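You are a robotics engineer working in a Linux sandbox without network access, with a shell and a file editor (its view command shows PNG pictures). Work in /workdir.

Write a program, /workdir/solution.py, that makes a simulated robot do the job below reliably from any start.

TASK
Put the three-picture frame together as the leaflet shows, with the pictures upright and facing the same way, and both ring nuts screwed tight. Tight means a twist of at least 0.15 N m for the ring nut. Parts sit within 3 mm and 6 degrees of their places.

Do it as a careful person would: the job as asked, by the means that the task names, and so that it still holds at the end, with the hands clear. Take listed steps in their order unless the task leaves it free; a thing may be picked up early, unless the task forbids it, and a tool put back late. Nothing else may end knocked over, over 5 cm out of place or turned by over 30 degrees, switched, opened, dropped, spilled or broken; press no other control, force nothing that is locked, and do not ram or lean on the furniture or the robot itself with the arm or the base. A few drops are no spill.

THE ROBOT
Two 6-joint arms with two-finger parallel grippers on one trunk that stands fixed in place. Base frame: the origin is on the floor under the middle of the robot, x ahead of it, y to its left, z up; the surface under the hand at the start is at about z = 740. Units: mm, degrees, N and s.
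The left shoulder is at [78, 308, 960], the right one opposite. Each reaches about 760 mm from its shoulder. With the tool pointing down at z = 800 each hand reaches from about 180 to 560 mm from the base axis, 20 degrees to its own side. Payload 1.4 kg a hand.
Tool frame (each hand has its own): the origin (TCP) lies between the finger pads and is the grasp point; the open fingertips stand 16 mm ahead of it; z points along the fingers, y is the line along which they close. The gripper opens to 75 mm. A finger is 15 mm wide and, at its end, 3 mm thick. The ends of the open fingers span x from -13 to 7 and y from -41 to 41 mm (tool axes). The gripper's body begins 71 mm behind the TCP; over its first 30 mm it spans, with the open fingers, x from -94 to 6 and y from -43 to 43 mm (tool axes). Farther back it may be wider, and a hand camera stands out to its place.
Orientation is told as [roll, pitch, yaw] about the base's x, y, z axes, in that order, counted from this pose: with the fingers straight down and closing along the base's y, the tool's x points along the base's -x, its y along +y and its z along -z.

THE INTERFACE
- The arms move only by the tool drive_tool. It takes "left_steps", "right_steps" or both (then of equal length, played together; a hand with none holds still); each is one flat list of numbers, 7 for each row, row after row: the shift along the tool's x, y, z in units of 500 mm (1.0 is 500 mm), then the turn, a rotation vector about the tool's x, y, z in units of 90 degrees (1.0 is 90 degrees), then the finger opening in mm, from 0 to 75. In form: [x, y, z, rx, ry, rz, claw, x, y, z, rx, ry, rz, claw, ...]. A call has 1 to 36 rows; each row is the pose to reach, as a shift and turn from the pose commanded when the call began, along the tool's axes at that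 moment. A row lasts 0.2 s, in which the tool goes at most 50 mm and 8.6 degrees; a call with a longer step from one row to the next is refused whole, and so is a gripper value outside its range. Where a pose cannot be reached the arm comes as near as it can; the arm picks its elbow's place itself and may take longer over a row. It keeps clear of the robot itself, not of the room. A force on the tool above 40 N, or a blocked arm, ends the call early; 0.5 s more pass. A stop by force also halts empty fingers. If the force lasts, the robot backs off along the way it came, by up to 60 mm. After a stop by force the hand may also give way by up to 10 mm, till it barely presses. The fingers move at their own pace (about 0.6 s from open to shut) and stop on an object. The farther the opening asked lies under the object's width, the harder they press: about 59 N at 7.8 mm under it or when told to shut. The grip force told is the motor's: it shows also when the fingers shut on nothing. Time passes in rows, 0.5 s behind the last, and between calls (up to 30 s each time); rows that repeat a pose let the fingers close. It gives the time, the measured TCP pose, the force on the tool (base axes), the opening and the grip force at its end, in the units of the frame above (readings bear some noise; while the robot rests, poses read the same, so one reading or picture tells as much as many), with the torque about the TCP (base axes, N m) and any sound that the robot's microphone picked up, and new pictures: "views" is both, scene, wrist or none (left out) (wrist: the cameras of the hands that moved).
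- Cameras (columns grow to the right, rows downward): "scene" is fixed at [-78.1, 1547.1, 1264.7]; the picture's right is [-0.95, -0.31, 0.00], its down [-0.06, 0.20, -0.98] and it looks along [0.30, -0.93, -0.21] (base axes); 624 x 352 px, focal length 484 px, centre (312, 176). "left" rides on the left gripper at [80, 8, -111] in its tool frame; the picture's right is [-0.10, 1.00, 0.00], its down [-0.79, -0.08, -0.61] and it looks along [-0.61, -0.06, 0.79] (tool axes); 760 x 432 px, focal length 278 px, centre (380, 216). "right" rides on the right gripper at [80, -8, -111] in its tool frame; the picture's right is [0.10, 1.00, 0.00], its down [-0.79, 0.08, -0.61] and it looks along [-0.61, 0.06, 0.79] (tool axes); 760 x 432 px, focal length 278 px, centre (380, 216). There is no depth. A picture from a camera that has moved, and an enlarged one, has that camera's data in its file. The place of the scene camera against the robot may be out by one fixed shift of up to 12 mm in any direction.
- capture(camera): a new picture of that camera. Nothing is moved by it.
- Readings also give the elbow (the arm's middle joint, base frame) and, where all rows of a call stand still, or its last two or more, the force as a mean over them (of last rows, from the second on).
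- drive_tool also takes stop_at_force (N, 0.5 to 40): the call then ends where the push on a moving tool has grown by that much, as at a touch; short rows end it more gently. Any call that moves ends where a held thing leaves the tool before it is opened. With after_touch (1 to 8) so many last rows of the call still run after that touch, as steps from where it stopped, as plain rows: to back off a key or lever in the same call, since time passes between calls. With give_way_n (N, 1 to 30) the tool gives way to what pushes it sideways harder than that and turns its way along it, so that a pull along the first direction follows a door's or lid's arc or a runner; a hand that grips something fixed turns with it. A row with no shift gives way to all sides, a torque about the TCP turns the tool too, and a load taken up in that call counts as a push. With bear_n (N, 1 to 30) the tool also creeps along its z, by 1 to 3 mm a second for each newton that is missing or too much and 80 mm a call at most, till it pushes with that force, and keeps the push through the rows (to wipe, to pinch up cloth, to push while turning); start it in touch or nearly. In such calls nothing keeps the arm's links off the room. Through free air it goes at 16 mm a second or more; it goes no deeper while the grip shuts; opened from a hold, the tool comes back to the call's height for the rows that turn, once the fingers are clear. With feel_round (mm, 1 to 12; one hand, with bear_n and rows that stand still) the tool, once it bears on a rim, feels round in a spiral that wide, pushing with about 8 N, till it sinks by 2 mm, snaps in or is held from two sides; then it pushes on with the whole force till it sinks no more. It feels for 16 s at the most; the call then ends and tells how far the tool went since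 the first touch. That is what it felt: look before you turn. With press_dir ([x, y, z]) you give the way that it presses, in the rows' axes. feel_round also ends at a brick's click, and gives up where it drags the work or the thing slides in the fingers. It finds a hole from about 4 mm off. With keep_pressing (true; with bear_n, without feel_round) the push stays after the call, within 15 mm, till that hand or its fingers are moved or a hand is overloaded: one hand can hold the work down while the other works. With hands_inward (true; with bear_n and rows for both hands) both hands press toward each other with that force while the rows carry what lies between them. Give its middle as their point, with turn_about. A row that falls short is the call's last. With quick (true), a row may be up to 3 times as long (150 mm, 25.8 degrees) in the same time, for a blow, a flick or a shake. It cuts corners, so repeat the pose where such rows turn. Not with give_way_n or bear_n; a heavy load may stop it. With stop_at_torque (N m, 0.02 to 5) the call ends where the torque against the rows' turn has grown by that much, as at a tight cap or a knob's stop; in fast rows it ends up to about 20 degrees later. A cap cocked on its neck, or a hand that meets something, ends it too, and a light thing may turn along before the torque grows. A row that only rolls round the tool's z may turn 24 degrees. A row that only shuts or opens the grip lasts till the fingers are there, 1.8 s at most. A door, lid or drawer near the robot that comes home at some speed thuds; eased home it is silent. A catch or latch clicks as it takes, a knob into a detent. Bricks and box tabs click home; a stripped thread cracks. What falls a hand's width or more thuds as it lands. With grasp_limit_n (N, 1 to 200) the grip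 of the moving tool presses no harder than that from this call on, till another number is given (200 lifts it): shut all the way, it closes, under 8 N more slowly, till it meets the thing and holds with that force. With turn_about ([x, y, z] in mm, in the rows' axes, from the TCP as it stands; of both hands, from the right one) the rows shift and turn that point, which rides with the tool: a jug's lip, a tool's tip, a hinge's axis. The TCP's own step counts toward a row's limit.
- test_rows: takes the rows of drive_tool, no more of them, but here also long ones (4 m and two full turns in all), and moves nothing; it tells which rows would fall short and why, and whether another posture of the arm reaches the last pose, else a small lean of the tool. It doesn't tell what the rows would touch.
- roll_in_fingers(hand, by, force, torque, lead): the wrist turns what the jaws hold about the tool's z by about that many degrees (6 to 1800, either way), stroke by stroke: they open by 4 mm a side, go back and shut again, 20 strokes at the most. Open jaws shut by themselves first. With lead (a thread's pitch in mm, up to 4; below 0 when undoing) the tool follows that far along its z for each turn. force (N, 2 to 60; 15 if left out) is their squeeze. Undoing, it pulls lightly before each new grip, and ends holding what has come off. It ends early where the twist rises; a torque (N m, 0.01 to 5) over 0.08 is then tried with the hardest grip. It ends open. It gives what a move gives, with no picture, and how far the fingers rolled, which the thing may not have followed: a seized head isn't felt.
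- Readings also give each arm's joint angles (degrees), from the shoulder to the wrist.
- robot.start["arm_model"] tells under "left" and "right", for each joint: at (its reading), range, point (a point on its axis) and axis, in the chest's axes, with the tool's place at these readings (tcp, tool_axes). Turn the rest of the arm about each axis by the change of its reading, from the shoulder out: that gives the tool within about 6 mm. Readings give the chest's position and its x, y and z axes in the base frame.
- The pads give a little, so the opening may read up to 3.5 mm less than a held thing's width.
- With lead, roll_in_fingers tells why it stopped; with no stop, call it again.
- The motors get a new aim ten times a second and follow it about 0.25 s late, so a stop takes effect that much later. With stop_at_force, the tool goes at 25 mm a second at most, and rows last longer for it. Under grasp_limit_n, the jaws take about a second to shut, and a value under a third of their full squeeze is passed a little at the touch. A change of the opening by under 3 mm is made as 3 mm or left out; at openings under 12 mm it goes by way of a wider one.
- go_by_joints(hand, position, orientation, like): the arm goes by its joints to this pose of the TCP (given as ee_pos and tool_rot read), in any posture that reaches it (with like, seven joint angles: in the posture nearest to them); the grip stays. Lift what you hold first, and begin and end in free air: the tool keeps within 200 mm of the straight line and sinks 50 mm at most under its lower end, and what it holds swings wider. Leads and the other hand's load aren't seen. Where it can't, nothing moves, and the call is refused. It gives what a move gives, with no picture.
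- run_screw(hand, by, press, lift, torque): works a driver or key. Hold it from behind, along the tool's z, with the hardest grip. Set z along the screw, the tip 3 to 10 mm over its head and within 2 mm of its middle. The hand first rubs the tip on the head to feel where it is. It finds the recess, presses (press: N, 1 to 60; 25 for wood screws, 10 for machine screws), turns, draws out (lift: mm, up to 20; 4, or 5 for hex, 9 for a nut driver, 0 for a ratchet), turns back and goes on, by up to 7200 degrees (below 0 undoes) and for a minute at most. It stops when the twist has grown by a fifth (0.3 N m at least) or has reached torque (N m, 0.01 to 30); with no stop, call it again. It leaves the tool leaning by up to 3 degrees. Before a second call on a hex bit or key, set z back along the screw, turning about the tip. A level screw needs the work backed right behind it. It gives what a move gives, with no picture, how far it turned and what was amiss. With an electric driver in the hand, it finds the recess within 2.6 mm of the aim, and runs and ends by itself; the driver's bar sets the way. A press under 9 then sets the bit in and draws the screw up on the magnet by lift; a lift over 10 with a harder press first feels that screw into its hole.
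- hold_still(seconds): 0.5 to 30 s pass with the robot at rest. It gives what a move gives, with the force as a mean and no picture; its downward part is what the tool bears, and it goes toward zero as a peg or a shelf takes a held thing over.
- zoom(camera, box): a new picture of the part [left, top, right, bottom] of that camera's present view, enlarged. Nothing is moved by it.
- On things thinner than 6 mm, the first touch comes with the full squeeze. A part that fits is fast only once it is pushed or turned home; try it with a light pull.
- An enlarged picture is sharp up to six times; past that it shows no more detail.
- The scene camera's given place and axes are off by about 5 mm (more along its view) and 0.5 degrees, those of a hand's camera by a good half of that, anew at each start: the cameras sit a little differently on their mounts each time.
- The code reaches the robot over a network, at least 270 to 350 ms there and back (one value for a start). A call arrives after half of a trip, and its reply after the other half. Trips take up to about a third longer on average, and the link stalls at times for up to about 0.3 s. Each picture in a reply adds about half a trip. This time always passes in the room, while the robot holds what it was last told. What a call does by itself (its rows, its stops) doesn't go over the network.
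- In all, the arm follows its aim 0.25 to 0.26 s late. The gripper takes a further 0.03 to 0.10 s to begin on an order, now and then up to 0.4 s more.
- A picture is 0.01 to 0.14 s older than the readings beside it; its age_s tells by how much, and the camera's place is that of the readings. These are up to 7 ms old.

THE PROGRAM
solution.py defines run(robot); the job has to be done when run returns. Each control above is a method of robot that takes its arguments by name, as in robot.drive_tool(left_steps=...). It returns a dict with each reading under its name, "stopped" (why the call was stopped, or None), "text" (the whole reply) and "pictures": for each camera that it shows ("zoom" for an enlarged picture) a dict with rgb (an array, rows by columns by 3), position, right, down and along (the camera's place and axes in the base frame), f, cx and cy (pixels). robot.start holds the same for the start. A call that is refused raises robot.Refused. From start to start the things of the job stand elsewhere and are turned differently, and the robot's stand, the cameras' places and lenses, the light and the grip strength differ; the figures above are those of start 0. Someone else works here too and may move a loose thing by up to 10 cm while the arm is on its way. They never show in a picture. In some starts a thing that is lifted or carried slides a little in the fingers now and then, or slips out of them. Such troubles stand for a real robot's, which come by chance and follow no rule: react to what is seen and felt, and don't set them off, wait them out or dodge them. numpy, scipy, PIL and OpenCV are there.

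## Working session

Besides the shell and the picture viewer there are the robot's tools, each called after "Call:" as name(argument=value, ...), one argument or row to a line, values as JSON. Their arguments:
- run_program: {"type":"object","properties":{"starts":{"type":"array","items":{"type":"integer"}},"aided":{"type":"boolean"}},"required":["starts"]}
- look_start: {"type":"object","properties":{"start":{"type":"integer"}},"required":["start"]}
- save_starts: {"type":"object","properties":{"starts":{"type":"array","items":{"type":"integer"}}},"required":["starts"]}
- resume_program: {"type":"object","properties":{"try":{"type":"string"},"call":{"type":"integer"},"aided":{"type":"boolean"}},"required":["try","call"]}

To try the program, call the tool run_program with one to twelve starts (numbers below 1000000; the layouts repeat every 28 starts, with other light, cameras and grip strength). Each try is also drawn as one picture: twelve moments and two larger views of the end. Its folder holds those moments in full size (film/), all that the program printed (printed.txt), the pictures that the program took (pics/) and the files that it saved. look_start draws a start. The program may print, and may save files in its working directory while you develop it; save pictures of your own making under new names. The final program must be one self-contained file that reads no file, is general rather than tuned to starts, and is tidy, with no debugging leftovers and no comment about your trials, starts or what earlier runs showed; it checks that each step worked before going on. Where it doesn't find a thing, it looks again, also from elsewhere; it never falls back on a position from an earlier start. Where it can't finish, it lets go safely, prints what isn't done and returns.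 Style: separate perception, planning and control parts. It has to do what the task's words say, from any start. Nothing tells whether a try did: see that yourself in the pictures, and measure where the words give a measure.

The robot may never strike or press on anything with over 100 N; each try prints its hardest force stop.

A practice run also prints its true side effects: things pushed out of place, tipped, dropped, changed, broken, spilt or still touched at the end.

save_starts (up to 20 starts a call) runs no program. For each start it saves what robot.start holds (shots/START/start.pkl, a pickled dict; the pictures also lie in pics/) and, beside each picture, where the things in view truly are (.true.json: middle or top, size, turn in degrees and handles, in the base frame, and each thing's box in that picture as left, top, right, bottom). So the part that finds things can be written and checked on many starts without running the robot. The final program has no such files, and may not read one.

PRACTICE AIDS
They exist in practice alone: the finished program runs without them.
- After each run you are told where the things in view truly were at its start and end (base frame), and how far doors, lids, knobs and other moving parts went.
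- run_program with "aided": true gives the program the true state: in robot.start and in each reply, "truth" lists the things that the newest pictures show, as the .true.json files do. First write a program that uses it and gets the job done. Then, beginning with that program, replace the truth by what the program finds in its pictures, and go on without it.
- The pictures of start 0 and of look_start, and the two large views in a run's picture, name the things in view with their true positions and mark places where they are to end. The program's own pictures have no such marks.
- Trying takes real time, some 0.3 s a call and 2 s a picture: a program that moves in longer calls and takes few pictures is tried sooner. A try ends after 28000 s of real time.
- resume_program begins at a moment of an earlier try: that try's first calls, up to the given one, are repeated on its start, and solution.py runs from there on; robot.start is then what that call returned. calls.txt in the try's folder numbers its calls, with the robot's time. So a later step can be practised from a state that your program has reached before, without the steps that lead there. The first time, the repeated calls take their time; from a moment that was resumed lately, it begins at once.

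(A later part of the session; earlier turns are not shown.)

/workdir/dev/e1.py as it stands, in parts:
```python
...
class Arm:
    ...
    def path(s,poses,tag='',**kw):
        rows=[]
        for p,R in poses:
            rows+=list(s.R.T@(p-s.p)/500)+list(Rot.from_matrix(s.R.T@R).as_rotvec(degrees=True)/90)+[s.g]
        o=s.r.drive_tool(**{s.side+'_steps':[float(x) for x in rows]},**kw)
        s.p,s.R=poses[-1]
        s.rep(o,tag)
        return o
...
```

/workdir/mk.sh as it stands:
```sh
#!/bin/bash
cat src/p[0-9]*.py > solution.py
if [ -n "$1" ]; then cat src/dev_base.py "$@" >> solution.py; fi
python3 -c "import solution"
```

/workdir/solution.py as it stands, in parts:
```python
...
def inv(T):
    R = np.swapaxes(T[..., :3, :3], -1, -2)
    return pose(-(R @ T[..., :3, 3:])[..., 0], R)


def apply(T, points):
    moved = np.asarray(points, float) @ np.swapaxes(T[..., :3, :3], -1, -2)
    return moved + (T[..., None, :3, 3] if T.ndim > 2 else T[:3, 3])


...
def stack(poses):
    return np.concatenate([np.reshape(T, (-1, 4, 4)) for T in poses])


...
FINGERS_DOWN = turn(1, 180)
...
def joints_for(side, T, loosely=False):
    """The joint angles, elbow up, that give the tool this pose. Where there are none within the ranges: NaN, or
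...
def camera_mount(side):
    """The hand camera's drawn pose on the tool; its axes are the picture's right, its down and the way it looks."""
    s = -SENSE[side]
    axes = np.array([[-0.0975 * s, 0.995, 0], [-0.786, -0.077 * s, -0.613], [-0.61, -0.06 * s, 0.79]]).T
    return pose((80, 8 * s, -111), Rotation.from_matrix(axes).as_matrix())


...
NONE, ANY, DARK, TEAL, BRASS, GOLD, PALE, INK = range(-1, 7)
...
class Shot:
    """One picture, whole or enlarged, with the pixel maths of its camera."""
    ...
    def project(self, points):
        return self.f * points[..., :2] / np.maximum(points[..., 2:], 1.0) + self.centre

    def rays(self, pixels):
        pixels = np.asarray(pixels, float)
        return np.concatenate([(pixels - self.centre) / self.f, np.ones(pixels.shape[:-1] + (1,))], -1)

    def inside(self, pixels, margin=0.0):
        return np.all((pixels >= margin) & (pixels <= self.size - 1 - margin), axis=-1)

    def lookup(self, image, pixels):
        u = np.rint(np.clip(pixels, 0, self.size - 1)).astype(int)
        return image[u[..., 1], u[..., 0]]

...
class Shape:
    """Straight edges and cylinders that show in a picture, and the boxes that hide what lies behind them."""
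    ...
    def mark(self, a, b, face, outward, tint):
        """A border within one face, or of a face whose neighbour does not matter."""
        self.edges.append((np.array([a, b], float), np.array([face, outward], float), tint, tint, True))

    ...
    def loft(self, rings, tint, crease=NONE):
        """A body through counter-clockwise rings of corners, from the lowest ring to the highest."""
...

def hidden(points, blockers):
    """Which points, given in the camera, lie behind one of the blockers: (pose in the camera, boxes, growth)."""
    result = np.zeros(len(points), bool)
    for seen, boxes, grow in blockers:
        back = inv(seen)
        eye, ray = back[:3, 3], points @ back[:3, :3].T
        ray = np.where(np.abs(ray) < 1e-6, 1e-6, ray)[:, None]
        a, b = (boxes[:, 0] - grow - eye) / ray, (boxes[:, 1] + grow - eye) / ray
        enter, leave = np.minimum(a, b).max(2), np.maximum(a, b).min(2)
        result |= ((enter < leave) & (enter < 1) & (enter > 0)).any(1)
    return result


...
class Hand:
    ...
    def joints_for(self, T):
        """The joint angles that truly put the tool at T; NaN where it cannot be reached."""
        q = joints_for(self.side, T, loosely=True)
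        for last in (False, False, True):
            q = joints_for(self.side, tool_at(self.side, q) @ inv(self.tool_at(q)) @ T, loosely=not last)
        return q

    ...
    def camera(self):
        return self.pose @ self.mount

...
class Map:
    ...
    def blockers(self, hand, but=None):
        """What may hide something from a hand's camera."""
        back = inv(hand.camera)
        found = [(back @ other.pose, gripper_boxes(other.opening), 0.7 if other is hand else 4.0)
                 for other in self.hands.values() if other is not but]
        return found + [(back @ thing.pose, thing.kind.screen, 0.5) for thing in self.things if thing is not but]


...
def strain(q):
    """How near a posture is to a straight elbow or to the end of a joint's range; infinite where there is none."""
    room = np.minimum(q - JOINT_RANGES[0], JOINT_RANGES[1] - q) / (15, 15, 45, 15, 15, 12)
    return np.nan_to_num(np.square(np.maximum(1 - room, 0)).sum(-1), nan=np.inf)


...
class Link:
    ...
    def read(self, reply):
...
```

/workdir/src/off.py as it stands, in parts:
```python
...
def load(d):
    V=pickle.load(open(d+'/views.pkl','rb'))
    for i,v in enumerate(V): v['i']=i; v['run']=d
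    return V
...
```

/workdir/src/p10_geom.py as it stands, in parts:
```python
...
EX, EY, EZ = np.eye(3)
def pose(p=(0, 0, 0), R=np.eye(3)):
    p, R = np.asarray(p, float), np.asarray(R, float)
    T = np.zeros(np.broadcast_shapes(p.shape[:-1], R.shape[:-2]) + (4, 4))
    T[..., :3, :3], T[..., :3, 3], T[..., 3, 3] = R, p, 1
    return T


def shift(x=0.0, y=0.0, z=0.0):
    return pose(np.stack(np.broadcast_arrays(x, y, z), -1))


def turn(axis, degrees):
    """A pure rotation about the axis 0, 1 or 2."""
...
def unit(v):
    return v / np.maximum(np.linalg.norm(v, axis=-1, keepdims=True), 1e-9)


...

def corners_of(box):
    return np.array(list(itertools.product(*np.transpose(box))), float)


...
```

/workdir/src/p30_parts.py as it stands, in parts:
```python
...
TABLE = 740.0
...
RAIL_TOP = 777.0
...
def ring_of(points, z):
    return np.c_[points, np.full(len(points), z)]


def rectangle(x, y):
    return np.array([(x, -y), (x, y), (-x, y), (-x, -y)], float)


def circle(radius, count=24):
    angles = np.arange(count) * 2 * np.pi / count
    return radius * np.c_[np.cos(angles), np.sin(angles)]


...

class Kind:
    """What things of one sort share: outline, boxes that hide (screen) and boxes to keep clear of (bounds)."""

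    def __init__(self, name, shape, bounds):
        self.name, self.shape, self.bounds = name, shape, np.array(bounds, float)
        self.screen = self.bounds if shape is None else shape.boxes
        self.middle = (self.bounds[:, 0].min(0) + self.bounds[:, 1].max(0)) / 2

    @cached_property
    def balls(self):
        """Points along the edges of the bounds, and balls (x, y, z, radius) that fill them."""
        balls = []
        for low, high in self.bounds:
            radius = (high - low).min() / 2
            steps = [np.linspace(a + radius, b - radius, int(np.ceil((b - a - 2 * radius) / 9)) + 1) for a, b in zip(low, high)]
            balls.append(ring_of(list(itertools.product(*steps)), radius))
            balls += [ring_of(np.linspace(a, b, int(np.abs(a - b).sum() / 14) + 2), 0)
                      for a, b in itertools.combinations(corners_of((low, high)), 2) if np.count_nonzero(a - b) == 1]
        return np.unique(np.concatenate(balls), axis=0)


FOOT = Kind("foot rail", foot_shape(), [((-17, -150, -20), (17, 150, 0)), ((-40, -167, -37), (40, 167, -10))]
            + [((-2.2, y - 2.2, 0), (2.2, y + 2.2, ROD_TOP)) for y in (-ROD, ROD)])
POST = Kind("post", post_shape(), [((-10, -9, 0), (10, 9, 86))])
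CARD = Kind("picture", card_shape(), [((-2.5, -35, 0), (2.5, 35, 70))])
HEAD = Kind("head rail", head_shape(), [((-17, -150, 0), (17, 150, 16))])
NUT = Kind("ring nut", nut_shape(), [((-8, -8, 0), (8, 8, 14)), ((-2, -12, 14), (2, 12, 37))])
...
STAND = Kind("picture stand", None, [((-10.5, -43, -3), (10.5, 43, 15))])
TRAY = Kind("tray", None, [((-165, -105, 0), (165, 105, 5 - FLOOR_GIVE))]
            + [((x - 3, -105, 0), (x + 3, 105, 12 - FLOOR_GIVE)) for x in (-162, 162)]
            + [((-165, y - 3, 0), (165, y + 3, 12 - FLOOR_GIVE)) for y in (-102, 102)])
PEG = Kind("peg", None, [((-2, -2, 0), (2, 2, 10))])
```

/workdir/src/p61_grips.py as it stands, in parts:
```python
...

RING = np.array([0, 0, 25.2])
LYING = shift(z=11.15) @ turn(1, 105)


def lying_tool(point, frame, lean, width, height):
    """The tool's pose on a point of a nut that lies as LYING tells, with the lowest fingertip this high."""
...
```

View /workdir/view/a.png

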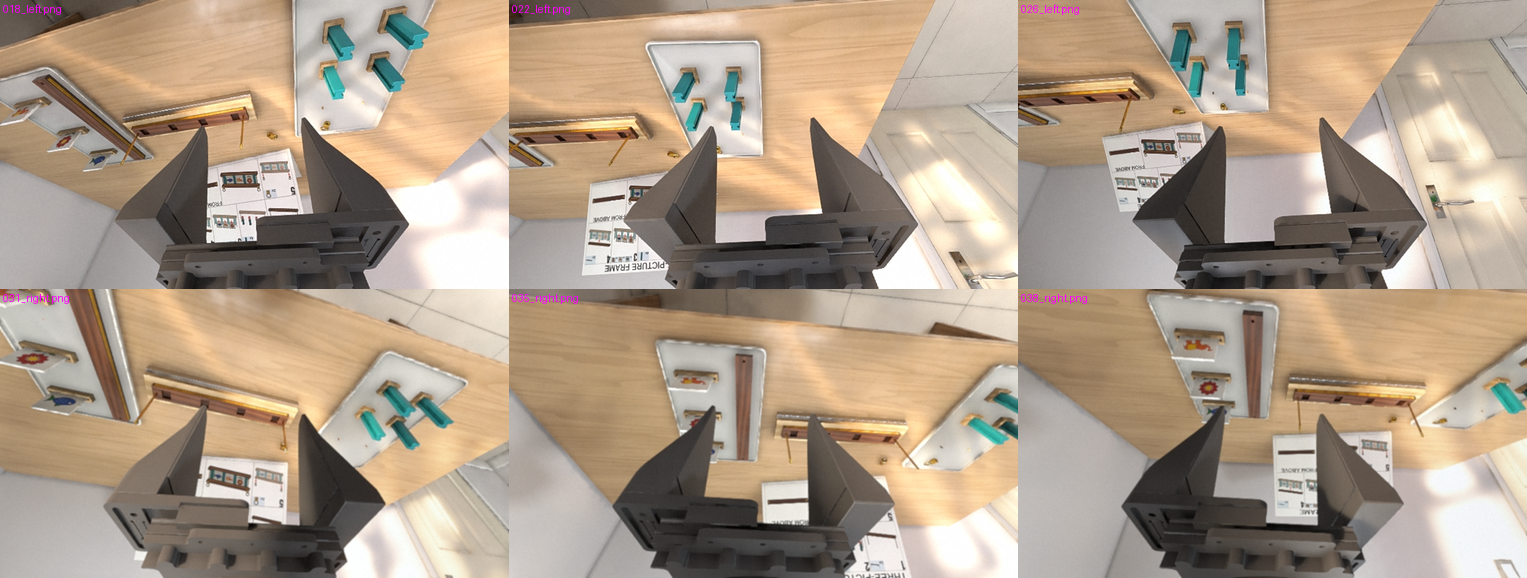

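```bash
cd /workdir; cat > dev/cue0.py <<'E'
import sys,pickle; sys.path.insert(0,'/workdir')
from solution import *
def top(v,h,res=2.0):
    shot=Shot(v); xs=np.arange(200,780,res); ys=np.arange(-640,600,res)
    P=np.stack(np.broadcast_arrays(xs[:,None],ys[None],h),-1); c=apply(inv(v['camera']),P.reshape(-1,3)); u=shot.project(c)
    ok=shot.inside(u,2)&(c[:,2]>50); ok[ok]=~hidden(c[ok],v['blockers'][:2])
    u=u.reshape(P.shape[:2]+(2,)).astype(np.float32)
    return cv2.remap(shot.smooth,u[...,0],u[...,1],cv2.INTER_LINEAR),ok.reshape(P.shape[:2])
rows=[]
for s,k in [(5,2),(8,2),(12,4),(17,5),(7,2)]:
    V,T=pickle.load(open(f'/workdir/runs/027_start{s}/over.pkl','rb')); v=V[k]
    im,ok=top(v,750,2.5); L=np.log(im+8); a=L[...,0]-L[...,1]; b=L[...,1]-L[...,2]; l=L.mean(2)
    roi=ok.copy(); roi[190:]=0; roi[:,:40]=0; roi[:,-40:]=0
    ma,mb,ml=(np.median(x[roi]) for x in (a,b,l)); print(s,ma,mb,ml)
    g=lambda x,sc:np.repeat((np.clip(0.5+x/sc,0,1)*255*ok)[...,None],3,2)
    rows.append(np.hstack([im*ok[...,None],g(a-ma,0.7),g(b-mb,1.2)]))
cv2.imwrite('/workdir/view/a.png',np.vstack(rows)[...,::-1])
E
python3 dev/cue0.py
```

```text
5 0.15269661 0.24855804 5.0812554
8 0.16237593 0.28854465 5.076345
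12 0.16464567 0.22485137 5.2298117
17 0.14291716 0.2522049 4.9017825
7 0.24424481 0.43417454 4.9968214[ WARN:0@2.317] global loadsave.cpp:1063 imwrite_ Unsupported depth image for selected encoder is fallbacked to CV_8U.
```

View /workdir/view/a.png

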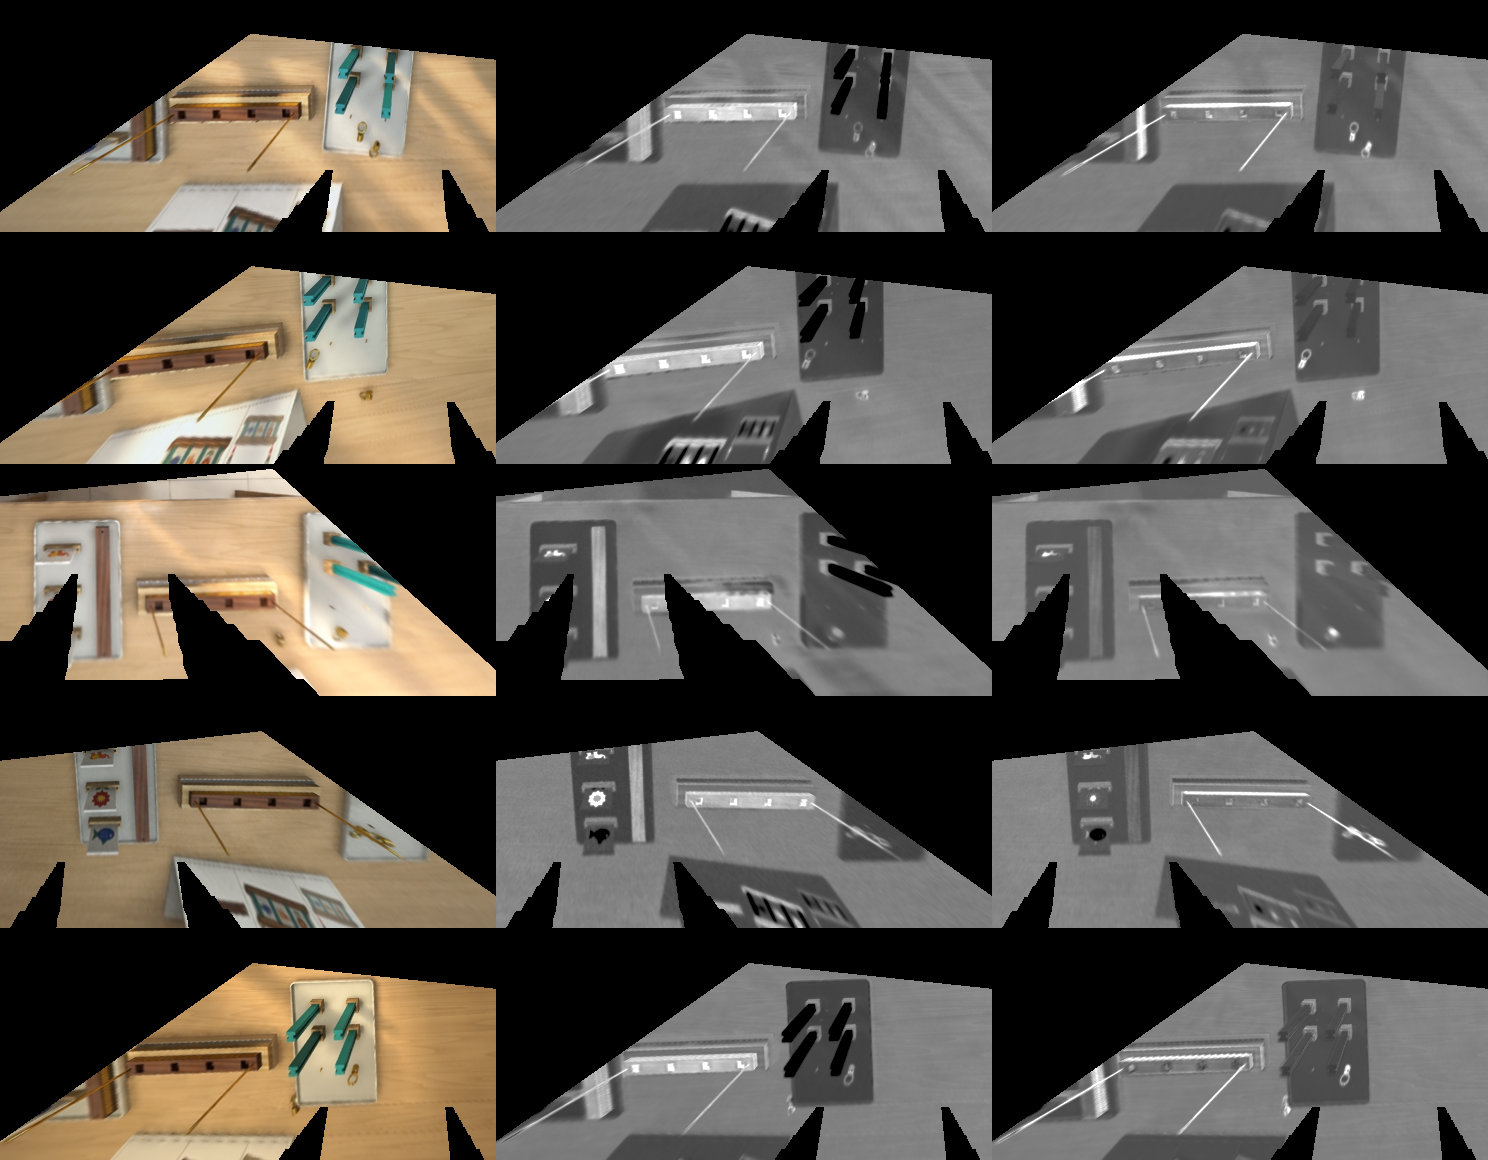

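```bash
cd /workdir; python3 - <<'E'
s=open('src/p30_parts.py').read()
s=s.replace('''class Kind:
''','''def tray_shape():
    """A tray from the middle of its underside."""
    shape = Shape()
    shape.loft([ring_of(rectangle(161, 101), 0), ring_of(rectangle(165, 105), 11)], PALE)
    return shape


def leaflet_shape():
    """The leaflet, which stands like a tent, from the middle of the table under it."""
    shape = Shape()
    corners = np.array([(-96, 210, 0), (-96, -210, 0), (0, -210, 265), (0, 210, 265)], float)
    for a, b in ((0, 1), (1, 2), (3, 0)):
        face = unit(np.array([-265.0, 0, 96]))
        shape.mark(corners[a], corners[b], face, np.cross(corners[b] - corners[a], face), PALE)
    return shape


class Kind:
''')
s=s.replace('''self.screen = self.bounds if shape is None else shape.boxes''','''self.screen = shape.boxes if shape and len(shape.boxes) else self.bounds''')
s=s.replace('TRAY = Kind("tray", None,','TRAY = Kind("tray", tray_shape(),')
s=s.replace('''PEG = Kind("peg", None, [((-2, -2, 0), (2, 2, 10))])
''','''PEG = Kind("peg", None, [((-2, -2, 0), (2, 2, 10))])
LEAFLET = Kind("leaflet", leaflet_shape(), [((-96 + 12 * k, -210, 0), (96 - 12 * k, 210, 33 * (k + 1))) for k in range(8)])

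RING = np.array([0, 0, 25.2])
LYING = shift(z=11.15) @ turn(1, 105)
''')
open('src/p30_parts.py','w').write(s)
s=open('src/p61_grips.py').read()
s=s.replace('''RING = np.array([0, 0, 25.2])
LYING = shift(z=11.15) @ turn(1, 105)


''','')
open('src/p61_grips.py','w').write(s)
s=open('src/p10_geom.py').read()
s=s.replace('''def corners_of(box):
    return np.array(list(itertools.product(*np.transpose(box))), float)
''','''def lattice(*axes):
    return np.stack(np.meshgrid(*axes, indexing="ij"), -1).reshape(-1, len(axes)).astype(float)


def corners_of(box):
    return lattice(*np.transpose(box))
''')
open('src/p10_geom.py','w').write(s)
E
cat > src/p40_spot.py <<'E'
# ======================================================================================================================
# Perception: spotting things anywhere on the table by their colours
# ======================================================================================================================

# A thing is spotted where `colour` shows at the points `inner` and not at the points `outer`, which are given from the
# ground under its middle. Places are tried on a grid of `step` mm at the `yaws`; `rests` are its poses over that ground.
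Clue = namedtuple("Clue", "colour inner outer step yaws least rests")


def rail_clue(height, yaws, rest):
    along = np.linspace(-144, 144, 19)
    outer = np.r_[lattice((-34, 34), along[::3], height), lattice((-8, 0, 8), (-170, -160, 160, 170), height)]
    return Clue("red", lattice((-10, 10), along, height), outer, 7, yaws, 0.45, [rest])


CLUES = {
    FOOT: rail_clue(37, range(-24, 25, 3), shift(z=RAIL_TOP - TABLE)),
    LEAFLET: Clue("pale", lattice((0, 40), np.linspace(-195, 195, 9), 0) @ np.array([[0.34, 0, 0.94], EY, EZ]) - (90, 0, -10),
                  np.r_[lattice(-110, np.linspace(-195, 195, 9), 0), lattice(-90, (-250, -230, 230, 250), (10, 30))],
                  10, range(-24, 25, 4), 0.5, [np.eye(4)]),
    TRAY: Clue("pale", np.r_[lattice((-153, 153), np.linspace(-90, 90, 6), 8), lattice(np.linspace(-140, 140, 8), (-93, 93), 8)],
               np.r_[lattice((-180, 180), np.linspace(-90, 90, 6), 8), lattice(np.linspace(-140, 140, 8), (-120, 120), 8)],
               10, range(-90, 90, 5), 0.5, [np.eye(4)]),
    HEAD: rail_clue(14, range(0, 180, 4), np.eye(4)),
    POST: Clue("teal", lattice((-5, 5), (-5, 5), np.linspace(20, 82, 5)), lattice(0, 0, (-12, -6, 108, 116)), 3, [0], 0.55,
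               [turn(2, yaw) for yaw in range(0, 180, 45)]),
    CARD: Clue("art", lattice(0, np.linspace(-16, 16, 5), np.linspace(24, 48, 4)), lattice(0, (-32, 32), (25, 45, 65)), 3, [0], 0.25,
               [turn(2, yaw) for yaw in (-30, 0, 30)]),
    NUT: Clue("brass", lattice((-8, -3, 3, 8), (-8, -3, 3, 8), 9), ring_of(circle(30, 10), 9), 3, [0], 0.22,
              [turn(2, yaw) @ shift(x=-14) @ LYING for yaw in range(0, 360, 40)] + [turn(2, yaw) for yaw in range(0, 180, 45)]),
}
ART_HUES = {"flower": 10.0, "elephant": 55.0, "fish": -130.0}


def chroma(rgb):
    """How red (against green) and how yellow (against blue) colours are, whatever their brightness."""
    return -np.diff(np.log(rgb + 8), axis=-1)


class Overview:
    """A whole picture, with its colours told against the table's own."""
    AREA = (220, 860), (-650, 650)
    RANGE = 640

    def __init__(self, shot, camera):
        self.shot, tones = shot, chroma(shot.smooth)
        pixels = shot.project(apply(inv(camera), lattice(np.arange(280, 640, 10), np.arange(-520, 521, 10), TABLE)))
        samples = shot.lookup(tones, pixels[shot.inside(pixels)])
        wood = np.median(samples[np.argsort(samples.sum(1))][int(0.6 * len(samples)):int(0.85 * len(samples))], 0)
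        red, yellow = np.moveaxis(tones - wood, -1, 0)
        around = cv2.medianBlur(np.clip(128 + 100 * yellow, 0, 255).astype(np.uint8), 41) / 100 - 1.28
        self.colours = {"red": (red - 0.04) / 0.1, "pale": (-red - 0.04) / 0.06, "teal": (-red - 0.3) / 0.15,
                        "art": np.maximum(red - 0.12, -yellow - 0.42) / 0.15, "brass": (yellow - around - 0.04) / 0.35}

    def open_view(self, blockers):
        """Which pixels show none of the blockers."""
        columns, rows = (np.arange(1.5, size, 4) for size in self.shot.size)
        shut = hidden(2000 * self.shot.rays(lattice(rows, columns)[:, ::-1]), blockers).reshape(len(rows), -1)
        return cv2.resize(np.uint8(~shut), self.shot.rgb.shape[1::-1], interpolation=cv2.INTER_NEAREST)

    def guesses(self, clue, camera, blockers, level, count=4):
        """The likeliest places on the ground for a thing, with their scores, the best first."""
        shot, spots = self.shot, lattice(*(np.arange(*span, clue.step) for span in self.AREA), level)
        spots = spots[np.linalg.norm(spots - camera[:3, 3], axis=1) < self.RANGE]
        free = self.open_view(blockers)
        colour = np.float32(np.clip(self.colours[clue.colour], 0, 1) * free)
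        scores = []
        for yaw in clue.yaws:
            sums = []
            for points in (clue.inner, clue.outer):
                pixels = shot.project(apply(inv(camera), spots)[:, None] + apply(turn(2, yaw), points) @ camera[:3, :3])
                inside = shot.inside(pixels)
                sums.append([(shot.lookup(image, pixels) * inside).mean(1) for image in (colour, free)])
            (inner, seen), (outer, seen_around) = sums
            scores.append((inner / np.maximum(seen, 0.1) - outer / np.maximum(seen_around, 0.3)) * np.sqrt(seen) * (seen > 0.6))
        best, yaws, found = np.max(scores, 0), np.array(clue.yaws)[np.argmax(scores, 0)], []
        while len(found) < count and len(best) and best.max() > clue.least:
            k = best.argmax()
            found.append((pose(spots[k]) @ turn(2, yaws[k]), best[k]))
            best[np.linalg.norm(spots - spots[k], axis=1) < 15 + 0.6 * np.ptp(clue.inner[:, :2], axis=0).max()] = 0
        return found


def art_hue(shot, seen):
    """The hue, in degrees, of what is painted on a picture that stands at the pose `seen` in the camera."""
    tones = chroma(shot.lookup(shot.smooth, shot.project(apply(seen, lattice(-2.5, np.arange(-31, 32), np.arange(20, 67))))))
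    tones -= np.median(tones[np.argsort(np.linalg.norm(tones, axis=1))[:len(tones) // 3]], 0)
    painted = tones[np.argsort(-np.linalg.norm(tones, axis=1))[:len(tones) // 5]]
    return np.degrees(np.arctan2(*np.median(painted, 0)[::-1]))


E
cat > dev/cue1.py <<'E'
import sys,pickle,time; sys.path.insert(0,'/workdir')
from solution import *
names={FOOT:'foot rail',LEAFLET:'leaflet',TRAY:'tray',HEAD:'head rail',POST:'grooved post',CARD:' picture',NUT:'ring nut'}
for s in sys.argv[1:]:
    V,T=pickle.load(open(f'/workdir/runs/027_start{s}/over.pkl','rb'))
    for k,v in enumerate(V):
        O=Overview(Shot(v),v['camera']); line=f'{s}.{k} '; t0=time.time()
        for kind,clue in CLUES.items():
            tr=[t for t in T if t['name'].endswith(names[kind])]
            G=O.guesses(clue,v['camera'],v['blockers'],740 if kind in (FOOT,LEAFLET,TRAY) else 745,5)
            line+=' |'+kind.name[:4]
            for g,sc in G:
                d=min([np.hypot(*(g[:2,3]-t['centre'][:2])) for t in tr]+[999])
                line+=' %d%s'%(sc*100,'' if d<55 else 'x')
        print(line,'%.0fs'%(time.time()-t0))
E
./mk.sh src/dev_truth.py; python3 dev/cue1.py 3 5 7 8 12 17 19 44
```

```text
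3.0  |foot 88 |leaf 76x 68x |tray 84x 77 |head 91 90x |post 100 |pict 38x 27x 26x 26x 25x |ring 65 65 62x 59x 57x 5s
3.1  |foot 94 |leaf 63x |tray 94 |head 86x |post 100 100 91 61 |pict 36x 35x 34x 30x |ring 64 56 40x 30x 28x 4s
3.2  |foot 90 |leaf 62x |tray 84 |head 92x |post 100 100 100 68 |pict 37x 35x 32x 30x 27x |ring 71 63 40x 40x 40x 4s
3.3  |foot 87 |leaf 88 63x 50x |tray 94 |head 81x 66 |post 100 100 100 100 94 |pict 65 39x 35x 34 27x |ring 79 70 57x 55x 54x 5s
3.4  |foot 95 |leaf 60x |tray 75 |head 96x |post |pict 76 46x 45 36 33x |ring 47x 46x 40x 38x 37x 4s
3.5  |foot 96 |leaf 54x |tray 73 |head 96x 62 |post |pict 74 67 42x 33x 32x |ring 53x 50x 48x 47x 46x 4s
5.0  |foot 91 |leaf 62x 56x 56x |tray 88 79 |head 91 89x |post 100 100 69 64 62 |pict 54x 53 46x 42x 39x |ring 75 73 67x 54x 54x 5s
5.1  |foot 97 |leaf 52x |tray 88 |head 93x |post 100 100 90 |pict 61x 50x 39x 35x 33x |ring 69 60 46x 45x 43x 4s
5.2  |foot 95 |leaf 54x |tray 84 |head 85x |post 100 100 |pict 63x 55x 45x 38x 37x |ring 69 63 54x 53x 51x 4s
5.3  |foot 96 |leaf 71x 54x 50x |tray 76 55 |head 87 85x |post 100 100x 100 100 95 |pict 71 59 52x 48x 32x |ring 58x 58x 58x 51 47x 5s
5.4  |foot 94 |leaf 70x 53x |tray 79 |head 78x |post |pict 66 57 47x 38x 35x |ring 46x 45x 45x 44x 44x 4s
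5.5  |foot 86 |leaf |tray 77 |head 78x 60x |post |pict 74 57 49x 47x 46 |ring 65x 61x 60x 56x 50x 4s
7.0  |foot 87 |leaf 57x |tray 90 |head 88x 50x |post 100 100 100 75 69 |pict 64x 45x 38x 37x 36x |ring 76x 71 67x 64 55x 5s
7.1  |foot 64x |leaf 51x |tray 90 |head 55x |post 100 100 100 100 69 |pict 49x 41x 38x 28x |ring 73 54x 52x 49x 49x 4s
7.2  |foot 64x |leaf 60x 54x |tray 97 |head 52x |post 100 100 100 100 74 |pict 40x 37x 37x |ring 69 60x 54x 54x 54x 4s
7.3  |foot 91 |leaf 69x 51x |tray 72 63 |head 90 87x |post 100 100 100 100 100 |pict 65 60 37x 32 32x |ring 77 67 63x 60x 57x 5s
7.4  |foot 82 |leaf 80x 52x |tray 86 |head 75x 69 |post |pict 50 47x 41 31x 31x |ring 61x 50x 48x 45x 45x 4s
7.5  |foot 95 |leaf 58x |tray 90 |head 82 78x |post 70 56 |pict 78 66 49 47x 36x |ring 72x 67x 59x 56x 54x 3s
8.0  |foot 95 |leaf 71x 61x 51x |tray 68 53x 52x |head 94x 91 |post 92 86 65 56 |pict 49x 48x 40x 36x 35x |ring 75x 74x 71x 71x 69x 5s
8.1  |foot 74 |leaf 57x |tray 92 |head 69x |post 100 100 93 77 69 |pict 52x 38x 29x 29x |ring 82 76 47x 46x 46x 4s
8.2  |foot 70 |leaf 61x 61x |tray 81 |head 65x |post 100 100 100 100 72 |pict 51x 38x 35x |ring 88 75 46x 46x 45x 4s
8.3  |foot 91 |leaf 78 71x 53x |tray 81x 55x 54x |head 82 79x 45x |post 100 100 100x 100 100 |pict 68 60x 55 53x 52x |ring 80 79x 71x 61x 56x 5s
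8.4  |foot 96 |leaf 63x 57x |tray 77 |head 97x 76 |post |pict 68 60 49x 34x 34x |ring 56x 55x 52x 50x 47x 4s
8.5  |foot 87 |leaf |tray 76x |head 79 76x |post |pict 77 64 51x 46x 39 |ring 62x 61x 60x 60x 57x 4s
12.0  |foot 89 |leaf 63x 63x |tray 77 51x |head 97x 76x |post 100 100 100 100 69 |pict 50x 42x 39x 35x 28x |ring 79 75 65x 63x 53x 5s
12.1  |foot 78x |leaf |tray 73 |head 63x |post 100 100 100 69 69 |pict 55x 46x 29x |ring 85x 50x 50x 44x 43x 3s
12.2  |foot 80x |leaf 63x 61x |tray 84x |head 76x |post 100 100 100 100 69 |pict 55x 44x 32x 29x |ring 88x 69x 62x 56x 55x 4s
12.3  |foot 96 |leaf 81x 56x 53x |tray 70 64 |head 94 85x |post 100 100 100 100 100 |pict 68 53 51x 40x 38x |ring 76 63x 59x 59x 51x 5s
12.4  |foot 84 |leaf 83x |tray 75 |head 76x 64 |post 56x |pict 57x 40 37x 31x 25x |ring 53x 49x 48x 47x 44x 4s
12.5  |foot 96 |leaf 57x |tray 74 |head 90x 58 |post |pict 74 50 39x 38x 38x |ring 79x 64x 63x 61x 57x 4s
17.0  |foot 84 |leaf 63x 54x |tray 82 55x |head 80x 80x |post 100 100 100 86 80 |pict 41x 39x 28x |ring 86 84 67x 65x 61x 5s
17.1  |foot 94 |leaf 55x 52x |tray 85 |head 98x |post 100 100 100 100 |pict 38x 32x 30x 28x 25x |ring 77 77 43x 41x 38x 4s
17.2  |foot 96 |leaf 61x |tray 77x |head 78x |post 100 100 100 75 |pict 38x 34x 32x 30x 30x |ring 86 82 51x 46x 46x 3s
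17.3  |foot 88 |leaf 81x 56x 52x |tray 73 62 52x |head 95x 81 |post 100 100 100 100x 89 |pict 67 59 35x 32x 31x |ring 76x 64 59x 55x 54x 5s
17.4  |foot 99 |leaf 54x |tray 87 |head 91x |post |pict 67 55 48 45x 30x |ring 49x 48x 41x 41x 40x 4s
17.5  |foot 93 |leaf |tray 71 |head 91x 57 |post |pict 71 60 45 38x 36x |ring 59x 53x 52x 50x 49x 4s
19.0  |foot 96 |leaf 78 65x |tray 66x 63x 58x |head 90 82x |post 74 61 |pict 73x 61 39x 35x 34 |ring 88 84 59x 54x 51x 5s
19.1  |foot 98 |leaf 64x |tray 91 |head 99x |post 100 100 91 76 |pict 44x 38x 38x 33x 29x |ring 80 78 53x 37x 36x 3s
19.2  |foot 100 |leaf 60x |tray 81 |head 99x |post 100 100 89 81 70 |pict 43x 36x 35x 32x 31x |ring 83 80 53x 50x 48x 3s
19.3  |foot 97 48x |leaf 75x 60x |tray 76 75 |head 89x 81 57x |post 100 89 66 55 |pict 73 67 49x 33x 29x |ring 94 61x 60x 55x 45x 4s
19.4  |foot 92 |leaf 53x |tray 88 |head 93x 55 |post |pict 70 66 39x 38x 35x |ring 51x 51x 45x 43x 41x 4s
19.5  |foot 90x |leaf 52x |tray 76 |head 91x 69 |post |pict 76 61 41x 38x 29x |ring 57x 50x 46x 45x 45x 4s
44.0  |foot 94 |leaf 81 57x |tray 77 73x |head 97x 78 |post 100 94 74 62 55 |pict 38x 37x 34x 32x 28x |ring 76x 75x 70x 69 67x 5s
44.1  |foot 66 |leaf 55x |tray 93 |head 63x |post 100 100 90 81 69 |pict 47x 42x 32x |ring 75 67 49x 46x 46x 3s
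44.2  |foot 83 |leaf 63x 61x |tray 80 |head 77x |post 100 100 100 100 69 |pict 46x 41x 33x 27x |ring 85 59 51x 50x 49x 3s
44.3  |foot 92 |leaf 68x 67 57x |tray 51 |head 81x 77 |post 100 100 100 100x 100x |pict 54 45x 34x 34x 32x |ring 63x 62x 52x 51x 50x 4s
44.4  |foot 90 |leaf 74x 66x 50x |tray 86 |head 89 87x |post 80 |pict 64 57x 33x 32x 30 |ring 48x 46x 43x 41x 41x 3s
44.5  |foot 87 |leaf 71x 62x 54x |tray 73 50x |head 85 77x |post |pict 71 60 59x 50 46x |ring 63x 59x 54x 52x 52x 3s
```

```bash
cd /workdir; python3 - <<'E'
from solution import *
for x,y,z,lean,yaw in ((330,90,1010,18,-10),(300,340,1020,12,0),(350,280,1000,28,0),(280,430,980,25,-15),(400,150,960,30,-20),(270,200,990,0,0),(430,300,960,20,0),(420,200,950,15,-20),(300,480,1000,10,20),(360,20,980,10,-25),(400,420,980,30,10)):
    T=shift(x,y,z)@turn(2,yaw)@turn(1,-lean)@FINGERS_DOWN
    q=joints_for('left',T); c=T@camera_mount('left')
    g=lambda u,v:(lambda r:(c[:3,3]+r*(745-c[2,3])/r[2])[:2].round())(c[:3,:3]@np.array([(u-380)/278,(v-216)/278,1]))
    print(x,y,z,lean,yaw,q.round(),'%.2f'%strain(q),c[:3,3].round(),g(380,0),g(380,180))
E
```

```text
330 90 1010 18 -10 [39.00 9.00 87.00 68.00 99.00 27.00] 0.00 [223.00 117.00 1091.00] [333.00 98.00] [601.00 24.00]
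300 340 1020 12 0 [-9.00 -7.00 101.00 74.00 88.00 -9.00] 0.16 [199.00 348.00 1112.00] [276.00 348.00] [533.00 323.00]
350 280 1000 28 0 [5.00 -12.00 112.00 52.00 92.00 4.00] 0.00 [227.00 288.00 1060.00] [395.00 288.00] [738.00 258.00]
280 430 980 25 -15 [-36.00 -13.00 116.00 60.00 71.00 -48.00] 0.00 [167.00 469.00 1047.00] [302.00 432.00] [581.00 330.00]
400 150 960 30 -20 [24.00 4.00 107.00 39.00 92.00 4.00] 0.00 [285.00 200.00 1016.00] [432.00 147.00] [723.00 12.00]
270 200 990 0 0 [21.00 0.00 102.00 78.00 90.00 21.00] 0.42 [190.00 208.00 1101.00] [190.00 208.00] [398.00 188.00]
430 300 960 20 0 [0.00 13.00 95.00 52.00 90.00 0.00] 0.00 [317.00 308.00 1037.00] [423.00 308.00] [669.00 285.00]
420 200 950 15 -20 [16.00 18.00 90.00 57.00 89.00 -4.00] 0.00 [323.00 244.00 1037.00] [396.00 217.00] [593.00 124.00]
300 480 1000 10 20 [-36.00 7.00 92.00 72.00 87.00 -16.00] 0.06 [205.00 454.00 1095.00] [263.00 475.00] [492.00 534.00]
360 20 980 10 -25 [42.00 33.00 61.00 76.00 93.00 17.00] 0.36 [275.00 69.00 1075.00] [327.00 44.00] [520.00 -69.00]
400 420 980 30 10 [-21.00 2.00 105.00 44.00 85.00 -9.00] 0.00 [276.00 406.00 1036.00] [441.00 435.00] [784.00 466.00]
```

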